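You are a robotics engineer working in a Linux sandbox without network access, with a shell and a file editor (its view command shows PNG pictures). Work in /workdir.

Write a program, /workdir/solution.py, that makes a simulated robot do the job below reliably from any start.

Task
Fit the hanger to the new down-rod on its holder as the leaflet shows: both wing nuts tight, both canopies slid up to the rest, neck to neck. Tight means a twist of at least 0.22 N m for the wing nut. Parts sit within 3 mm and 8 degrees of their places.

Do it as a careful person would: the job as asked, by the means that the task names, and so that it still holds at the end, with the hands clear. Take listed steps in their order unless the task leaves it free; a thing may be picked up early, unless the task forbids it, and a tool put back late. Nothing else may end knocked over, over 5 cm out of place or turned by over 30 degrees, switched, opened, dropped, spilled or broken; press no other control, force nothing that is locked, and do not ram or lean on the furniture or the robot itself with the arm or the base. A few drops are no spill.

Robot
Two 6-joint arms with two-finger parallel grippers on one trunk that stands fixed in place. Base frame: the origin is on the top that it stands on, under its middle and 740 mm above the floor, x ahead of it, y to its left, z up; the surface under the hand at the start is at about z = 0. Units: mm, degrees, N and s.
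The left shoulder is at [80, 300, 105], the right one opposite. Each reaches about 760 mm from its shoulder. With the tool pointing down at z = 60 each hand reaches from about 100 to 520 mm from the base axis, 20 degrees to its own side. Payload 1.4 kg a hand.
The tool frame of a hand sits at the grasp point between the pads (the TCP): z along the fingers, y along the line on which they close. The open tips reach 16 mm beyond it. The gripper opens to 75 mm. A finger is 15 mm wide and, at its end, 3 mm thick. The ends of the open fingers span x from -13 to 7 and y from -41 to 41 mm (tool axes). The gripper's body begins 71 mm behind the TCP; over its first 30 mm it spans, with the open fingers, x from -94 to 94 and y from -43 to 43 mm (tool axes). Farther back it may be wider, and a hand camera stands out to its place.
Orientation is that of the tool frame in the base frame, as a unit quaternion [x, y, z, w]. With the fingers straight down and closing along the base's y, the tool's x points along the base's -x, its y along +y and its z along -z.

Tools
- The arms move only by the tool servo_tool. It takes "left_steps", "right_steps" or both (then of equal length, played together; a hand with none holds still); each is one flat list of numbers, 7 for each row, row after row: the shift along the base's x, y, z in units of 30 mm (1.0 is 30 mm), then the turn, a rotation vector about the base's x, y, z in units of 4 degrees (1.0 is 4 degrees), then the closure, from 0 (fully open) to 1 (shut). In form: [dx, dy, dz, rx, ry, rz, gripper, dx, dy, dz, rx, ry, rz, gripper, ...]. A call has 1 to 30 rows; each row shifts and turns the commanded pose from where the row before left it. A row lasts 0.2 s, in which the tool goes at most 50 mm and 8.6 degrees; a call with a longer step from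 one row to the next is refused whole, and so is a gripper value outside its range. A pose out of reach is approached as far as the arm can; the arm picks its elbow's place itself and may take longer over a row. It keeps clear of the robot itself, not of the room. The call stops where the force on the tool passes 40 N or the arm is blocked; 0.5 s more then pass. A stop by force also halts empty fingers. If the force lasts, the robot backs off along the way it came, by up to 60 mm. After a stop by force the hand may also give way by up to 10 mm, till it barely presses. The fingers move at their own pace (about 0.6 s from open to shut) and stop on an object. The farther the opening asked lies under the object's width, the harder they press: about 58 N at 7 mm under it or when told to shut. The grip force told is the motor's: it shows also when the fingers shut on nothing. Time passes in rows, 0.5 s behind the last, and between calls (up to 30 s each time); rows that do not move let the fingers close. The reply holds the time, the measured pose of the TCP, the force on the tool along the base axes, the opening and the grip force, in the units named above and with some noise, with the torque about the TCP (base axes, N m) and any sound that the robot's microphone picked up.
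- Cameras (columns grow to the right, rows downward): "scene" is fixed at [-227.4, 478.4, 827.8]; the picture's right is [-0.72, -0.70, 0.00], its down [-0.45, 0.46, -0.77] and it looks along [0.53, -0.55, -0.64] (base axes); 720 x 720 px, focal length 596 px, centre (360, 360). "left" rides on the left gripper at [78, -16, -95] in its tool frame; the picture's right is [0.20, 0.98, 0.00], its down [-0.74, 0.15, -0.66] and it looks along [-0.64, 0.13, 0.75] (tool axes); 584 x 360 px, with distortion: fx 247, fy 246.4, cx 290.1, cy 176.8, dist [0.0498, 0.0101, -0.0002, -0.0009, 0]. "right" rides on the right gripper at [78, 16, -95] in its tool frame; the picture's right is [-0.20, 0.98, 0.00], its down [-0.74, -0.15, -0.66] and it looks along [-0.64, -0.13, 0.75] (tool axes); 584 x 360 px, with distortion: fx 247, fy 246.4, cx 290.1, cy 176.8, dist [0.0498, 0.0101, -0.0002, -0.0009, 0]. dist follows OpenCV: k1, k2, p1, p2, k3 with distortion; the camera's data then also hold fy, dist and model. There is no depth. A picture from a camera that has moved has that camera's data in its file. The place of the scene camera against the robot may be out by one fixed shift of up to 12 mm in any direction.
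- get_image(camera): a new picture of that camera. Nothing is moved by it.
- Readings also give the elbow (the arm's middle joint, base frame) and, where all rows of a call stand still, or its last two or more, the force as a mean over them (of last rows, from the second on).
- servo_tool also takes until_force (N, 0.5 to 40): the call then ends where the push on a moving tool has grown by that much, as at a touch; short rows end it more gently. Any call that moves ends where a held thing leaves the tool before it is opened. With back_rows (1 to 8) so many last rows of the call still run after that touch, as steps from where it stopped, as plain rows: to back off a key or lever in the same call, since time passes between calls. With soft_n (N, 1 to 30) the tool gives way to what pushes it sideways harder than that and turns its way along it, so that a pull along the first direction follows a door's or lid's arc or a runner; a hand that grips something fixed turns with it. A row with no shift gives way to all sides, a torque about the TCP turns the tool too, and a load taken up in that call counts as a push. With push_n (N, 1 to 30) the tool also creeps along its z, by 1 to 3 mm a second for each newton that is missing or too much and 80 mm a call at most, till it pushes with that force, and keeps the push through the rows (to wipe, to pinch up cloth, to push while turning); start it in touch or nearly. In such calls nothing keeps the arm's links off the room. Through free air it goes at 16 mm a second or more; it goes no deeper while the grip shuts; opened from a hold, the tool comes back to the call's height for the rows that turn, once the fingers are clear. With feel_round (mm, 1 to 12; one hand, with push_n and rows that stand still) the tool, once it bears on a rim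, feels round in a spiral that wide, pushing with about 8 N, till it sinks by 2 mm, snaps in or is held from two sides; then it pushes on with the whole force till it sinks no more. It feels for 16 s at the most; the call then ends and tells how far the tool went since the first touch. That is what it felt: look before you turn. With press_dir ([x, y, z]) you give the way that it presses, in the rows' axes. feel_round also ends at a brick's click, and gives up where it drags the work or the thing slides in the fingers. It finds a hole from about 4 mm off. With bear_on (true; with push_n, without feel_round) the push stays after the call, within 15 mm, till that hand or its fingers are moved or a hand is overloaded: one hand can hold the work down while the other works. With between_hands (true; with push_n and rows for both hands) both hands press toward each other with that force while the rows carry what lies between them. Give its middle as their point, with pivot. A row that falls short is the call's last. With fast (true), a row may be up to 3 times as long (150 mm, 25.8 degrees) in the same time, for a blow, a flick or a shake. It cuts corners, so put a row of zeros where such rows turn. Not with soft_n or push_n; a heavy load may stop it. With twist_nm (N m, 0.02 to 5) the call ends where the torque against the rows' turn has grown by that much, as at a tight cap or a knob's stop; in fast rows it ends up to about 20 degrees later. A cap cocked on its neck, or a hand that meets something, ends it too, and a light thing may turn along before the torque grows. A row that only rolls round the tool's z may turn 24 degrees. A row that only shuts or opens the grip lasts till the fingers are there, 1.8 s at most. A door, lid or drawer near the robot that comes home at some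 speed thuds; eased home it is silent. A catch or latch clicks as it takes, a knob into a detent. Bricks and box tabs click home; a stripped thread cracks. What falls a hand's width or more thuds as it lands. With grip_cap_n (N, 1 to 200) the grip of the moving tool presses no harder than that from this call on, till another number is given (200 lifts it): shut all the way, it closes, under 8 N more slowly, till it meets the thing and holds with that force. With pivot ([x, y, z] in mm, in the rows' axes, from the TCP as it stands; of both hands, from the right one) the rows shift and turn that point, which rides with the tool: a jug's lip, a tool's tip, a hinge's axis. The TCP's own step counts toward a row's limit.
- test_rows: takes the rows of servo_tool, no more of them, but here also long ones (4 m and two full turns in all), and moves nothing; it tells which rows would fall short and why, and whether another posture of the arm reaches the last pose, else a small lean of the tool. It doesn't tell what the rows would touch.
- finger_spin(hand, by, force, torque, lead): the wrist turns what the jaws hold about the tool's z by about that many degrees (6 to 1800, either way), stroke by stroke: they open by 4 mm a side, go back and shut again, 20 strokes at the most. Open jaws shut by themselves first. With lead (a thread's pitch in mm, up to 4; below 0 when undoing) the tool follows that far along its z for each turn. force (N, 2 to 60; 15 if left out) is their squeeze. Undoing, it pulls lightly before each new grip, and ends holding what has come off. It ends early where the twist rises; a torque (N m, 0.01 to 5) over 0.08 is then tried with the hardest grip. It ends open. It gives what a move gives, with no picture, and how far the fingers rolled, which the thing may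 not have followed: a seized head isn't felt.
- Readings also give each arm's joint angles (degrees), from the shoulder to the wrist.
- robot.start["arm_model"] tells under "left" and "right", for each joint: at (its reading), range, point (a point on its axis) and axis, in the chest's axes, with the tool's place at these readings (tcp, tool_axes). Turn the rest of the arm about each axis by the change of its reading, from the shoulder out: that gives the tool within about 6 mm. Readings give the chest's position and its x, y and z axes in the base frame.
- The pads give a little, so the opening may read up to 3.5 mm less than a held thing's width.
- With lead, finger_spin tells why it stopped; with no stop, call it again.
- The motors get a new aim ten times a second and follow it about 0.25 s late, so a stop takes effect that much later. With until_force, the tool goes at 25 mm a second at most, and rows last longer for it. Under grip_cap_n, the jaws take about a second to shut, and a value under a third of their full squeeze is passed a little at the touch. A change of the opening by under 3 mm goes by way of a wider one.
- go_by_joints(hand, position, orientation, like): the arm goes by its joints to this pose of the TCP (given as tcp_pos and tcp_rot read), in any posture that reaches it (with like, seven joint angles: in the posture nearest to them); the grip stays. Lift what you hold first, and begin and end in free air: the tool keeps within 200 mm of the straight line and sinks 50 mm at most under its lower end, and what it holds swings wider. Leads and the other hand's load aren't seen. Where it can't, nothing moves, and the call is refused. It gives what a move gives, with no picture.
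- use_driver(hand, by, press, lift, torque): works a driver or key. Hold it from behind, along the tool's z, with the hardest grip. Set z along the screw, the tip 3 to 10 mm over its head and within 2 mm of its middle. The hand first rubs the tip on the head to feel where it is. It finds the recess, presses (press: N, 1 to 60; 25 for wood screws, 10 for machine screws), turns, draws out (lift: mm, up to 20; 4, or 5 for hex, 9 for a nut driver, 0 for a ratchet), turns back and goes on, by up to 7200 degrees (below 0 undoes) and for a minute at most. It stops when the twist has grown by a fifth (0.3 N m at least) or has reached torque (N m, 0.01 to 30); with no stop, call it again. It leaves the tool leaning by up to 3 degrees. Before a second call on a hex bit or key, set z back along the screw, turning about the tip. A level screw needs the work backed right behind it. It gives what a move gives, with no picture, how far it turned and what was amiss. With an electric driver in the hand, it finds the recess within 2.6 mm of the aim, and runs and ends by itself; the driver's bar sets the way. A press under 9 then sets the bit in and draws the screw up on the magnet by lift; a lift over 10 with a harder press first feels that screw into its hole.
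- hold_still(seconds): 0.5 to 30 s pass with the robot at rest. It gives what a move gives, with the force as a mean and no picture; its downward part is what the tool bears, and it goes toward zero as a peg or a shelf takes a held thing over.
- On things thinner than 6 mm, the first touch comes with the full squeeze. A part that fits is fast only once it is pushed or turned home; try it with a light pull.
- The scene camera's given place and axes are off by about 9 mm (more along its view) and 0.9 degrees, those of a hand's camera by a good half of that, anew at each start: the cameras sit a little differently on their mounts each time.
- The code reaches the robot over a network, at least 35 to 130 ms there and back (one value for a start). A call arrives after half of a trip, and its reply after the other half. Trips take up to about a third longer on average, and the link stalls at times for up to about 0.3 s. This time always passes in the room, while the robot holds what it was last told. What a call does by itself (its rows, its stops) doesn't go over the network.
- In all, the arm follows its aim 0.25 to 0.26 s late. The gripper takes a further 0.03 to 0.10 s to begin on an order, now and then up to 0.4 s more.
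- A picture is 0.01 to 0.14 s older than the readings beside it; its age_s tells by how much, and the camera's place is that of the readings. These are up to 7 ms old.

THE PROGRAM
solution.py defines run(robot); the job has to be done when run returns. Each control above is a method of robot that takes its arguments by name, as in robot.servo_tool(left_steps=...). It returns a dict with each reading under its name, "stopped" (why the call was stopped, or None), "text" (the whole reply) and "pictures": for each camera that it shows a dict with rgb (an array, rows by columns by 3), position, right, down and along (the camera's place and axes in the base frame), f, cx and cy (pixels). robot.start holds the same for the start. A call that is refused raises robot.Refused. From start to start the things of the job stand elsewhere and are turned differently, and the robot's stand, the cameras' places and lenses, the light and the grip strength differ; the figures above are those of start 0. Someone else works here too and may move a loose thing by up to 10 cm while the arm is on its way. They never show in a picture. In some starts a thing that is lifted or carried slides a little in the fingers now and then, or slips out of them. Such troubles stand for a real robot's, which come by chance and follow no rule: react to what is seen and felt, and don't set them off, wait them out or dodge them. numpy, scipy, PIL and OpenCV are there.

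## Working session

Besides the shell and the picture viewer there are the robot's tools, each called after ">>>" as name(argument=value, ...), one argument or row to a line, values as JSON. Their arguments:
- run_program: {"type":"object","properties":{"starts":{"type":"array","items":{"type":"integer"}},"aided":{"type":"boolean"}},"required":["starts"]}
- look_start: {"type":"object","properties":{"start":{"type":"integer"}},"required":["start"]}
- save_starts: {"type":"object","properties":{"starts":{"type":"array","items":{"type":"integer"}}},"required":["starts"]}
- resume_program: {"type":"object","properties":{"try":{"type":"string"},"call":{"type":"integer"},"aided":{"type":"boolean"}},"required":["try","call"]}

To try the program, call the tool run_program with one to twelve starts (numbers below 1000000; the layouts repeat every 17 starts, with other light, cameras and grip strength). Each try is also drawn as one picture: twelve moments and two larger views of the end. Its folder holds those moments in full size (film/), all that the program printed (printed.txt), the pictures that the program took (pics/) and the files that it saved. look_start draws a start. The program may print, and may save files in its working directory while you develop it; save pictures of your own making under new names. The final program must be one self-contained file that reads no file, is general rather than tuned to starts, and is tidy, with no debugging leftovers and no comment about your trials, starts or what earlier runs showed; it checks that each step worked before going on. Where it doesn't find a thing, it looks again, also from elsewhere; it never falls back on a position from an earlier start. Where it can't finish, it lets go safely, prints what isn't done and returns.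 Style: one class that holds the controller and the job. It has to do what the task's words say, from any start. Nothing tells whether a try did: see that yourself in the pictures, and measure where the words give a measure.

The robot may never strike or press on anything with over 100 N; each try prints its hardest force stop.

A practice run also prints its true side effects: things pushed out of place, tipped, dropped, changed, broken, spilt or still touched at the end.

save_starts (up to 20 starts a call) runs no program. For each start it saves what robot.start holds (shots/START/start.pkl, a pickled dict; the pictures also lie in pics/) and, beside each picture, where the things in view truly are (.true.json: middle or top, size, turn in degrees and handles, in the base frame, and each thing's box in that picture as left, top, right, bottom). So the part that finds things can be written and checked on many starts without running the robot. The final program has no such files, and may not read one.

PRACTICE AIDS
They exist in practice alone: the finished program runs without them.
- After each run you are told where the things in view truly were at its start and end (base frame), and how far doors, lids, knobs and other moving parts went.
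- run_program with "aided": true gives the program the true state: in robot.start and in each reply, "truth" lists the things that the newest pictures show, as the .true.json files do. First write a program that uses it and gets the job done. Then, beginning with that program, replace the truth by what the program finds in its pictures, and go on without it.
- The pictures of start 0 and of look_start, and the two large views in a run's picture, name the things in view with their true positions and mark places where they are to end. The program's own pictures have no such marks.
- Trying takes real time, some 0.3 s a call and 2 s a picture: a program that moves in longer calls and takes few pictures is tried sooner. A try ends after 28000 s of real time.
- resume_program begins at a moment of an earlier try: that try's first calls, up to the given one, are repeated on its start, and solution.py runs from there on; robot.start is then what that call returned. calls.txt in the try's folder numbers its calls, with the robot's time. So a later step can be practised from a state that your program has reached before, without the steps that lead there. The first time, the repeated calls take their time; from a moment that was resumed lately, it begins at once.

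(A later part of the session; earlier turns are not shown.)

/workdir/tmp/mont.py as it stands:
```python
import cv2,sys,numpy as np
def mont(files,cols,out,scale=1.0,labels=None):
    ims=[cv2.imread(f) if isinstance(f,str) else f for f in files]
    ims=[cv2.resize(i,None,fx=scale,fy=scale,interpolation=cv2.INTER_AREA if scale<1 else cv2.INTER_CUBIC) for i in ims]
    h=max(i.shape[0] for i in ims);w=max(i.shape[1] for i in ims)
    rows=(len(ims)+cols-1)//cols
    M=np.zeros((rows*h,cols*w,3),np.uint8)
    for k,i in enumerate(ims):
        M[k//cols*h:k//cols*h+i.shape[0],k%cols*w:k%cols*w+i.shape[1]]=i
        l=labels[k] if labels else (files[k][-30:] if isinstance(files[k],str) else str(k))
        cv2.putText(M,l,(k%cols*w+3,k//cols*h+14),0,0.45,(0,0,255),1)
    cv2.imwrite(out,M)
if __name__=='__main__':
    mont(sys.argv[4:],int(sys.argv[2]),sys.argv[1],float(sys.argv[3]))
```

View /workdir/tmp/a.png

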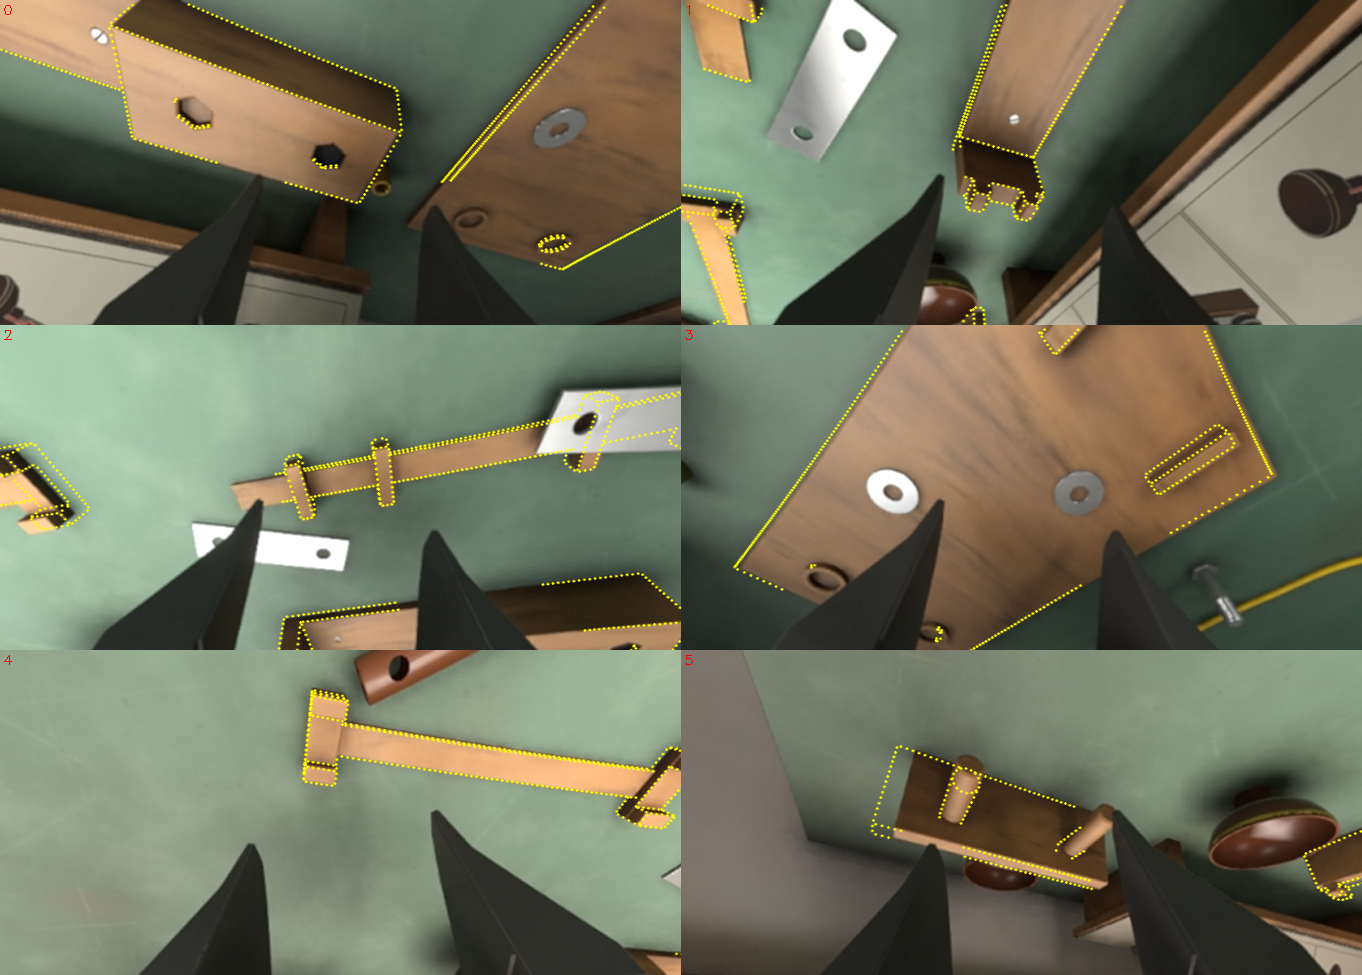

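```bash
cd /workdir; ls -la; ls src an runs; wc -l src/*.py an/*.py; cat src/a_geometry.py
```

```text
total 84
drwxr-xr-x 10 agent agent  4096 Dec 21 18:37 .
drwxr-xr-x 22 root  root   4096 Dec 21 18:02 ..
drwxr-xr-x  2 agent agent  4096 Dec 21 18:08 __pycache__
drwxr-xr-x  2 agent agent  4096 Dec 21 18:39 an
-rw-r--r--  1 agent agent   195 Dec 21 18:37 build.py
-rw-r--r--  1 agent agent  1793 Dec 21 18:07 dev.py
-rw-r--r--  1 agent agent  1906 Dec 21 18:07 kin.py
-rw-r--r--  1 agent agent 16449 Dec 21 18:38 lib.py
drwxr-xr-x  2 agent agent  4096 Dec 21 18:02 pics
drwxr-xr-x 10 agent agent  4096 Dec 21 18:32 runs
drwxr-xr-x 19 agent agent  4096 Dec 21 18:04 shots
-rw-r--r--  1 agent agent  1396 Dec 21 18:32 solution.py
drwxr-xr-x  2 agent agent  4096 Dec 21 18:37 src
drwxr-xr-x  3 agent agent  4096 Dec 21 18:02 start0
drwxr-xr-x  2 agent agent  4096 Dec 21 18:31 tmp
-rw-r--r--  1 agent agent   733 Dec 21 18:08 vis.py
an:
K13.pk
P13.pkl
ba_005_start13.pkl
ba_005_start30.pkl
common.py
fit1.pk
fixfit.py
fixfit2.py
match_005_start13.pkl
match_005_start30.pkl
med_005_start13_left.png
med_005_start13_right.png
med_005_start30_left.png
med_005_start30_right.png
ortho.py
sfm1.py
sfm2.py
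sfm3.py
sfm4.py

runs:
002_start1
003_start0
004_start0
005_start13
005_start30
006_start13
006_start47
007_start2

src:
a_geometry.py
c_vision.py
  216 src/a_geometry.py
  152 src/c_vision.py
   26 an/common.py
   46 an/fixfit.py
   48 an/fixfit2.py
   32 an/ortho.py
   19 an/sfm1.py
   57 an/sfm2.py
   51 an/sfm3.py
   45 an/sfm4.py
  692 total
import os

os.environ.setdefault("OPENBLAS_NUM_THREADS", "1")

from types import SimpleNamespace as Record

import cv2
import numpy as np
from scipy.spatial.transform import Rotation

cv2.setNumThreads(1)

# --------------------------------------------------------------------------
# Poses: 4 x 4 matrices, in millimetres and degrees
# --------------------------------------------------------------------------

X, Y, Z = np.eye(3)


def unit(v):
    v = np.asarray(v, float)
    return v / (np.linalg.norm(v, axis=-1, keepdims=True) + 1e-12)


def turn(axis, degrees=1.0):
    """Rotation matrix for the rotation vector axis * degrees."""
    return cv2.Rodrigues(np.radians(np.asarray(axis, float) * degrees))[0]


def turn_of(matrix):
    """Rotation vector in degrees."""
    return np.degrees(Rotation.from_matrix(matrix[..., :3, :3]).as_rotvec())


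def turn_onto(a, b):
    """The least rotation that takes direction a to direction b."""
    axis = np.cross(a, b)
    sine = np.linalg.norm(axis)
    if sine < 1e-9:
        return np.eye(3) if np.dot(a, b) > 0 else turn(unit(np.cross(a, [0.3, 0.5, 0.8])), 180)
    return turn(axis / sine, np.degrees(np.arctan2(sine, np.dot(a, b))))


def angle_between(a, b):
    return np.degrees(np.arccos(np.clip(unit(a) @ unit(b), -1, 1)))


def wrap(angle, period=360.0):
    return (angle + period / 2) % period - period / 2


def heading(v):
    return np.degrees(np.arctan2(v[1], v[0]))


def pose(position=(0, 0, 0), rotation=None):
    result = np.eye(4)
    result[:3, 3] = position
    if rotation is not None:
        result[:3, :3] = rotation
    return result


def inverse(frame):
    return pose(-frame[:3, 3] @ frame[:3, :3], frame[:3, :3].T)


def apply(frame, points):
    return np.asarray(points, float) @ frame[:3, :3].T + frame[:3, 3]


def shifted(frame, shift):
    return pose(frame[:3, 3] + shift, frame[:3, :3])


def turned(frame, rotation, about=None):
    about = frame[:3, 3] if about is None else about
    return pose(about + rotation @ (frame[:3, 3] - about), rotation @ frame[:3, :3])


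def nudged(frame, step):
    """Shift by step[:3] and turn about the frame's origin by step[3:], both in the outer axes."""
    return pose(frame[:3, 3] + step[:3], turn(step[3:]) @ frame[:3, :3])


def difference(target, frame):
    """The step with which nudged takes frame to target."""
    return np.r_[target[:3, 3] - frame[:3, 3], turn_of(target[:3, :3] @ frame[:3, :3].T)]


# --------------------------------------------------------------------------
# The arms: base, shoulder, elbow, wrist pitch, wrist yaw and roll
# --------------------------------------------------------------------------

HANDS = ("left", "right")
SHOULDER = {"left": np.array([60.0, 300.0, 105.0]), "right": np.array([60.0, -300.0, 105.0])}
JOINT_AXES = np.array([Z, Y, Y, Y, X, Z])
JOINT_STEPS = np.array([[0, 0, 0], [20, 0, 0], [0, 0, 264], [-60, 0, 245], [0, 0, 73.6], [0, 0, 0]], float)
WRIST_TO_TOOL = np.array([44.0, 0.0, 166.7])
JOINT_LOW = np.array([-148.0, -88.0, 19.0, -88.0, -88.0, -118.0])
JOINT_HIGH = np.array([148.0, 118.0, 175.0, 88.0, 88.0, 118.0])
LINK_MASSES = ((1, 1.4, (0, 0, 130)), (2, 1.0, (-55, 0, 125)), (3, 0.45, (-20, 0, 60)),
               (4, 0.4, (0, 0, 35)), (5, 0.7, (10, 0, 80)))
DOWN = np.diag([-1.0, 1.0, -1.0])


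def link_frames(hand, joints):
    """The frames of the six links and, last, of the tool."""
    frame, frames = pose(SHOULDER[hand]), []
    for axis, step, angle in zip(JOINT_AXES, JOINT_STEPS, joints):
        frame = frame @ pose(step, turn(axis, angle))
        frames.append(frame)
    return frames + [frame @ pose(WRIST_TO_TOOL)]


def joints_for(hand, tool):
    """Joint angles for tool poses (..., 4, 4); out of reach, the elbow's angle falls below its range."""
    axes = tool[..., :3, :3]
    wrist = tool[..., :3, 3] - axes @ WRIST_TO_TOOL - SHOULDER[hand]
    base = np.arctan2(wrist[..., 1], wrist[..., 0])
    cos, sin = np.cos(base)[..., None], np.sin(base)[..., None]
    ahead = cos * axes[..., 0, :] + sin * axes[..., 1, :]
    aside = cos * axes[..., 1, :] - sin * axes[..., 0, :]
    pitch = np.arctan2(ahead[..., 2], axes[..., 2, 2]) % (2 * np.pi)
    yaw = -np.arcsin(np.clip(aside[..., 2], -1, 1))
    roll = np.arctan2(aside[..., 0], aside[..., 1])
    link = JOINT_STEPS[4, 2]
    reach = np.hypot(wrist[..., 0], wrist[..., 1]) - JOINT_STEPS[1, 0] - link * np.sin(pitch)
    height = wrist[..., 2] - link * np.cos(pitch)
    upper, fore = JOINT_STEPS[2, 2], np.linalg.norm(JOINT_STEPS[3])
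    cosine = (reach ** 2 + height ** 2 - upper ** 2 - fore ** 2) / (2 * upper * fore)
    bend = np.arccos(np.clip(cosine, -1, 1))
    shoulder = np.arctan2(reach, height) - np.arctan2(fore * np.sin(bend), upper + fore * np.cos(bend))
    elbow = bend + np.arctan2(-JOINT_STEPS[3, 0], JOINT_STEPS[3, 2])
    return np.degrees(np.stack([base, shoulder, elbow, pitch - shoulder - elbow, yaw, roll], -1))


def joint_margin(joints):
    return np.minimum(joints - JOINT_LOW, JOINT_HIGH - joints).min(-1)


def gravity_torques(frames):
    torques = np.zeros(6)
    for link, mass, middle in LINK_MASSES:
        centre = apply(frames[link], middle)
        for joint in range(1, link + 1):
            arm, axis = centre - frames[joint][:3, 3], frames[joint][:3, :3] @ JOINT_AXES[joint]
            torques[joint] += mass * 9.81e-3 * (arm[0] * axis[1] - arm[1] * axis[0])
    return torques


# --------------------------------------------------------------------------
# Meshes of convex quadrilaterals
# --------------------------------------------------------------------------

MAT, WOOD, STEEL, BRASS, RUBBER, BROWN, HAND, OTHER = range(8)


def loft(rings, material):
    """The surface through closed rings that run anticlockwise, from the bottom outwards and up."""
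    rings = np.asarray(rings, float)
    ahead = np.roll(rings, -1, 1)
    quads = np.stack([rings[:-1], ahead[:-1], ahead[1:], rings[1:]], 2)
    normals = unit(np.cross(quads[..., 2, :] - quads[..., 0, :], quads[..., 3, :] - quads[..., 1, :]))
    ends = np.concatenate([np.stack([rings[1:-1], ahead[1:-1]], 2), np.stack([rings[:-1], rings[1:]], 2)])
    sides = np.concatenate([np.stack([normals[:-1], normals[1:]], 2),
                            np.stack([np.roll(normals, 1, 1), normals], 2)])
    ends, sides = ends.reshape(-1, 2, 3), sides.reshape(-1, 2, 3)
    bent = (sides[:, 0] * sides[:, 1]).sum(1) < 0.9999
    quads, normals = quads.reshape(-1, 4, 3), normals.reshape(-1, 3)
    return Record(quads=quads, normals=normals, materials=np.full(len(quads), material),
                  edges=ends[bent], sides=sides[bent])


def joined(*meshes):
    return Record(**{name: np.concatenate([vars(mesh)[name] for mesh in meshes]) for name in vars(meshes[0])})


def placed(mesh, frame):
    axes = frame[:3, :3].T
    return Record(quads=apply(frame, mesh.quads), normals=mesh.normals @ axes, materials=mesh.materials,
                  edges=apply(frame, mesh.edges), sides=mesh.sides @ axes)


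def ring(outline, z):
    return np.c_[outline, np.full(len(outline), z)]


def circle(radius, count, start=0.0):
    angles = np.radians(start + np.arange(count) * 360.0 / count)
    return radius * np.c_[np.cos(angles), np.sin(angles)]


def lathe(profile, material, count=24, start=0.0):
    """The body of revolution about z of a profile of (radius, z) pairs."""
    return loft([ring(circle(radius, count, start), z) for radius, z in profile], material)


def tube(outer, inner, low, high, material, count=24):
    profile = [(inner, low), (outer, low), (outer, high), (inner, high), (inner, low), (outer, low)]
    return lathe(profile, material, count)


def prism(bottom, top, material):
    """The convex body between two quadrilaterals."""
    bottom, top = np.asarray(bottom, float), np.asarray(top, float)
    mesh = loft([bottom * 0 + bottom.mean(0), bottom, top, top * 0 + top.mean(0)], material)
    keep = [0, 4, 5, 6, 7, 8]
    mesh.quads, mesh.normals, mesh.materials = mesh.quads[keep], mesh.normals[keep], mesh.materials[keep]
    mesh.quads[0], mesh.quads[-1] = bottom[::-1], top
    return mesh


def box(x0, x1, y0, y1, z0, z1, material=WOOD):
    outline = np.array([[x0, y0], [x1, y0], [x1, y1], [x0, y1]])
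    return prism(ring(outline, z0), ring(outline, z1), material)
```

```bash
cd /workdir; cat src/c_vision.py; cat dev.py; cat build.py; cat an/common.py
```

```text
# --------------------------------------------------------------------------
# Pictures and the edges of meshes in them
# --------------------------------------------------------------------------


def lens_of(picture):
    return Record(focal=np.array([picture["f"], picture.get("fy", picture["f"])], float),
                  centre=np.array([picture["cx"], picture["cy"]], float),
                  warp=np.array(picture.get("dist", np.zeros(5)), float), size=picture["rgb"].shape[1::-1])


def camera_of(picture):
    axes = np.array([picture["right"], picture["down"], picture["along"]], float).T
    return pose(picture["position"], Rotation.from_matrix(axes).as_matrix())


def to_pixels(lens, local):
    """Pixels of points given in the camera's frame."""
    flat = local[..., :2] / np.maximum(local[..., 2:], 1.0)
    k1, k2, p1, p2, k3 = lens.warp
    x, y = flat[..., 0], flat[..., 1]
    square = np.minimum(x * x + y * y, 4.0)
    scale = 1 + square * (k1 + square * (k2 + square * k3))
    warped = np.stack([x * scale + 2 * p1 * x * y + p2 * (square + 2 * x * x),
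                       y * scale + 2 * p2 * x * y + p1 * (square + 2 * y * y)], -1)
    return warped * lens.focal + lens.centre - 0.5


def project(view, points):
    return to_pixels(view.lens, (np.asarray(points, float) - view.camera[:3, 3]) @ view.camera[:3, :3])


def rays_of(lens, pixels):
    """Directions (x, y, 1) in the camera's frame."""
    matrix = np.array([[lens.focal[0], 0, lens.centre[0] - 0.5], [0, lens.focal[1], lens.centre[1] - 0.5], Z])
    pixels = np.asarray(pixels, float)
    flat = cv2.undistortPointsIter(pixels.reshape(-1, 1, 2), matrix, lens.warp, None, None, (1, 12, 0))
    return np.c_[flat.reshape(-1, 2), np.ones(len(flat))].reshape(pixels.shape[:-1] + (3,))


def in_frame(lens, pixels, border=3):
    return ((pixels >= border) & (pixels < np.array(lens.size) - 1 - border)).all(-1)


def sample(image, pixels, method=cv2.INTER_LINEAR):
    """The image's values at pixels (rows, columns, 2)."""
    pixels = pixels.astype(np.float32)
    return cv2.remap(image, pixels[..., 0], pixels[..., 1], method, borderMode=cv2.BORDER_REPLICATE)


def cast(scene, rays):
    """For rays (x, y, 1) from the origin of the scene's frame: the depth of the first face and its index."""
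    facing = np.einsum("ij,ij->i", scene.normals, scene.quads[:, 0])
    flat = scene.quads[..., :2] / np.maximum(scene.quads[..., 2:], 1e-3)
    low, high = rays[:, :2].min(0), rays[:, :2].max(0)
    faces = np.flatnonzero((facing < 0) & (scene.quads[..., 2].max(1) > 0)
                           & (flat.max(1) >= low).all(1) & (flat.min(1) <= high).all(1))
    depth, first = np.full(len(rays), np.inf), np.full(len(rays), -1)
    if len(faces):
        quads, directions = scene.quads[faces], rays.astype(np.float32)
        walls = unit(np.cross(np.roll(quads, -1, 1), quads)).astype(np.float32)
        inside = directions @ walls[:, 0].T >= -1e-6
        for corner in range(1, 4):
            inside &= directions @ walls[:, corner].T >= -1e-6
        ray, face = np.nonzero(inside)
        face = faces[face]
        along = facing[face] / np.minimum(np.einsum("ij,ij->i", scene.normals[face], rays[ray]), -1e-9)
        order = np.argsort(-along)
        depth[ray[order]], first[ray[order]] = along[order], face[order]
    return depth, first


def outline(view, mesh, frame, around=None, spacing=3.0):
    """Visible points on the mesh's edges, each with its normal in the picture and what lies on either side."""
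    to_camera = inverse(view.camera)
    body = placed(mesh, to_camera @ frame)
    front = np.einsum("ijk,ik->ij", body.sides, body.edges[:, 0]) < 0
    crease = np.einsum("ij,ij->i", body.sides[:, 0], body.sides[:, 1]) < 0.82
    edges = np.flatnonzero(((front[:, 0] != front[:, 1]) | (crease & front.all(1)))
                           & (body.edges[..., 2].min(1) > 15))
    ends = to_pixels(view.lens, body.edges[edges])
    counts = np.minimum(np.linalg.norm(ends[:, 1] - ends[:, 0], axis=1), 600) / spacing
    counts = np.diff(np.floor(np.r_[0, np.cumsum(counts)] + 0.5)).astype(int)
    edge = np.repeat(edges, counts)
    share = (np.arange(len(edge)) - np.repeat(np.cumsum(counts) - counts, counts) + 0.5) / np.repeat(counts, counts)
    step = body.edges[edge, 1] - body.edges[edge, 0]
    local = body.edges[edge, 0] + share[:, None] * step
    pixels = to_pixels(view.lens, local)
    keep = np.flatnonzero(in_frame(view.lens, pixels))
    if view.hidden is not None and len(keep):
        keep = keep[sample(view.hidden, pixels[None, keep], cv2.INTER_NEAREST)[0] == 0]
    if not len(keep):
        return None
    edge, share, step, local, pixels = edge[keep], share[keep], step[keep], local[keep], pixels[keep]
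    tangent = unit(to_pixels(view.lens, local + 0.05 * unit(step)) - pixels)
    normals = np.c_[tangent[:, 1], -tangent[:, 0]]
    scene = body if around is None else joined(body, placed(around, to_camera))
    rays = local / local[:, 2:]
    aside = np.c_[normals / view.lens.focal, np.zeros(len(rays))]
    depth, face = (a.reshape(3, -1) for a in cast(scene, np.concatenate([rays, rays - aside, rays + aside])))
    materials = np.r_[scene.materials, MAT][face[1:]]
    facing = np.r_[scene.normals, [to_camera[:3, 2]]][face[1:]]
    with np.errstate(invalid="ignore"):
        jump = ~(np.abs(depth[1] - depth[2]) < 5)
    folded = (facing[0] * facing[1]).sum(1) < 0.85
    seen = (depth[0] > local[:, 2] - 0.6) & (face[1:].max(0) >= 0) & ((materials[0] != materials[1]) | folded | jump)
    if not seen.any():
        return None
    points = mesh.edges[edge, 0] + share[:, None] * (mesh.edges[edge, 1] - mesh.edges[edge, 0])
    return Record(points=points[seen], pixels=pixels[seen], normals=normals[seen], materials=materials.T[seen],
                  folded=folded[seen], edge=edge[seen], share=share[seen])


def profiles(view, line, reach):
    """The colours across the outline in steps of half a pixel, and those steps."""
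    steps = np.arange(-2 * reach - 4, 2 * reach + 4.5) / 2
    across = line.pixels[:, None] + steps[:, None] * line.normals[:, None]
    along = (line.normals @ [[0, 1], [-1, 0]])[:, None]
    colours = sum(sample(view.rgb, across + k * along, cv2.INTER_CUBIC).astype(np.float32) for k in (-0.8, 0, 0.8))
    return cv2.GaussianBlur(colours / 3, (5, 1), 1.0), steps


REDNESS = np.array([0, 1, 0, 1, 0, 1, 0, 0])


def find_edges(view, line, reach):
    """For each point of the outline: how far along its normal the picture's edge lies, and how clear it is."""
    colours, steps = profiles(view, line, reach)
    slope = colours[:, 2:] - colours[:, :-2]
    red, green, blue = slope.transpose(2, 0, 1)
    strength = np.sqrt((red + green + blue) ** 2 / 9 + 2 * (red - green) ** 2 + (green - blue) ** 2)
    expected = REDNESS[line.materials[:, 1]] - REDNESS[line.materials[:, 0]]
    expected = expected * (line.materials.min(1) == MAT)
    warmth = (colours[..., 0] - colours[..., 1]) / (colours.mean(2) + 20)
    change = expected[:, None] * (warmth[:, 8:] - warmth[:, :-8])
    likely = np.where(expected[:, None] != 0, np.clip(change / 0.12, 0.02, 1), 1.0)
    before, middle, after = strength[:, 2:-4], strength[:, 3:-3], strength[:, 4:-2]
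    clarity = middle / (colours.mean(2)[:, 4:-4] * 0.04 + 3)
    score = np.where((middle >= before) & (middle > after), clarity / (1 + clarity / 4), 0) * likely
    best = (score * np.exp(-0.5 * (steps[4:-4] / (0.7 * reach)) ** 2)).argmax(1)
    rows = np.arange(len(best))
    a, b, c = before[rows, best], middle[rows, best], after[rows, best]
    offsets = steps[4:-4][best] + 0.25 * np.clip((c - a) / np.maximum(2 * b - a - c, 1e-6), -1, 1)
    return offsets, np.clip((score[rows, best] - 0.5) / 1.5, 0, 1)


def edge_jacobian(view, line, points, pivot):
    """How the outline moves along its normals as its points shift (mm) and turn (degrees) about the pivot."""
    pixels = project(view, points)
    slope = np.stack([((project(view, points + 0.1 * axis) - pixels) * line.normals).sum(1) / 0.1
                      for axis in np.eye(3)], 1)
    return np.c_[slope, np.radians(np.cross(points - pivot, slope))]
import numpy as np, time, pickle, cv2
from kin import *
class Dev:
    def __init__(s,robot):
        s.robot=robot; s.r=robot.start; s.cmd={h:s.pose(h) for h in BASE}; s.g={h:0. for h in BASE}; s.n=0; s.log=[]
    def pose(s,h): return np.array(s.r[h+'_tcp_pos']),Rot.from_quat(s.r[h+'_tcp_rot']).as_matrix()
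    def move(s,h,p=None,R=None,g=None,v=30,w=7,still=0,quiet=False,**kw):
        p0,R0=s.cmd[h]
        p=p0 if p is None else np.array(p,float); R=R0 if R is None else R
        if g is not None: s.g[h]=g
        d=p-p0; wv=np.degrees(Rot.from_matrix(R@R0.T).as_rotvec())
        n=int(max(1,np.ceil(np.linalg.norm(d)/v),np.ceil(np.linalg.norm(wv)/w)))
        for k in range(1,n+1):
            m=margin(h,p0+d*k/n,Rot.from_rotvec(np.radians(wv*k/n)).as_matrix()@R0)
            if m<0: print('UNREACHABLE',h,p,k,n,m); return None
        rows=[list(d/n/30)+list(wv/n/4)+[s.g[h]]]*n+[[0]*6+[s.g[h]]]*still
        s.cmd[h]=(p,R)
        for i in range(0,len(rows),30):
            s.r=s.robot.servo_tool(**{h+'_steps':[float(x) for r in rows[i:i+30] for x in r]},**kw)
            if s.r['stopped']:
                s.cmd[h]=s.pose(h); break
        q,Q=s.pose(h)
        if not quiet: print(h,'to',p.round(1),'err',(q-p).round(1),np.degrees(Rot.from_matrix(Q@R.T).as_rotvec()).round(1),'F',s.r[h+'_contact_force'],'w',s.r[h+'_gripper_width'],s.r['stopped'] or '')
        return s.r
    def shot(s,c,name=None):
        r=s.robot.get_image(camera=c); p=r['pictures'][c]
        d=dict(p); d['state']={k:v for k,v in s.r.items() if k not in('pictures','truth','text')}; d['truth']=r.get('truth'); d['cam']=c; d['cmd']=dict(s.cmd)
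        pickle.dump(d,open(f'{name or "s%03d"%s.n}.pkl','wb')); cv2.imwrite(f'{name or "s%03d"%s.n}.png',p['rgb'][...,::-1]); s.n+=1
        return d
import glob
def source(): return '\n\n'.join(open(f).read().strip('\n')+'\n' for f in sorted(glob.glob('/workdir/src/*.py')))
if __name__=='__main__': open('/workdir/lib.py','w').write(source())
import sys; sys.path.insert(0,'/workdir'); sys.path.insert(0,'/workdir/tmp')
import build; open('/workdir/lib.py','w').write(build.source())
from lib import *
from mont import mont
import pickle,glob,time,json
np.set_printoptions(linewidth=200,suppress=True,precision=2)
def crude_mask(h):
    m=np.zeros((360,584),np.uint8); poly=np.array([[212,115],[250,115],[215,290],[335,270],[340,140],[385,140],[540,300],[540,360],[50,360],[70,240]])
    if h=='right': poly[:,0]=584-poly[:,0]; poly[:,0]+=(poly[:,0]>420)*45
    cv2.fillPoly(m,[poly],255); return m
def load(run,pat='s*.pkl'):
    P=[(f,pickle.load(open(f,'rb'))) for f in sorted(glob.glob(f'/workdir/runs/{run}/{pat}'))]
    V=[]
    for f,p in P:
        if p['cam']=='scene': continue
        h=p['cam']; s=p['state']
        V.append(Record(hand=h,rgb=p['rgb'],lens=lens_of(p),given=camera_of(p),camera=camera_of(p),hidden=crude_mask(h),name=f.split('/')[-1][:-4],run=run,width=s[h+'_gripper_width'],tool=pose(s[h+'_tcp_pos'],Rotation.from_quat(s[h+'_tcp_rot']).as_matrix())))
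    return V
def draw(view,lines,scale=2,crop=None,col=(0,255,255),off=None):
    im=view.rgb[...,::-1]; x0,y0,x1,y1=crop or (0,0,*view.lens.size)
    im=cv2.resize(cv2.getRectSubPix(np.ascontiguousarray(im),(int(x1-x0),int(y1-y0)),(x0+(int(x1-x0)-1)/2,y0+(int(y1-y0)-1)/2)),None,fx=scale,fy=scale,interpolation=cv2.INTER_CUBIC)
    for k,l in enumerate(lines):
        if l is None: continue
        px=l.pixels if hasattr(l,'pixels') else l
        for p in (px-[x0,y0]+0.5)*scale-0.5: cv2.circle(im,(int(p[0]*16),int(p[1]*16)),12,[col,(255,0,255),(0,0,255),(255,255,0)][k%4],-1,cv2.LINE_AA,4)
    return im
```

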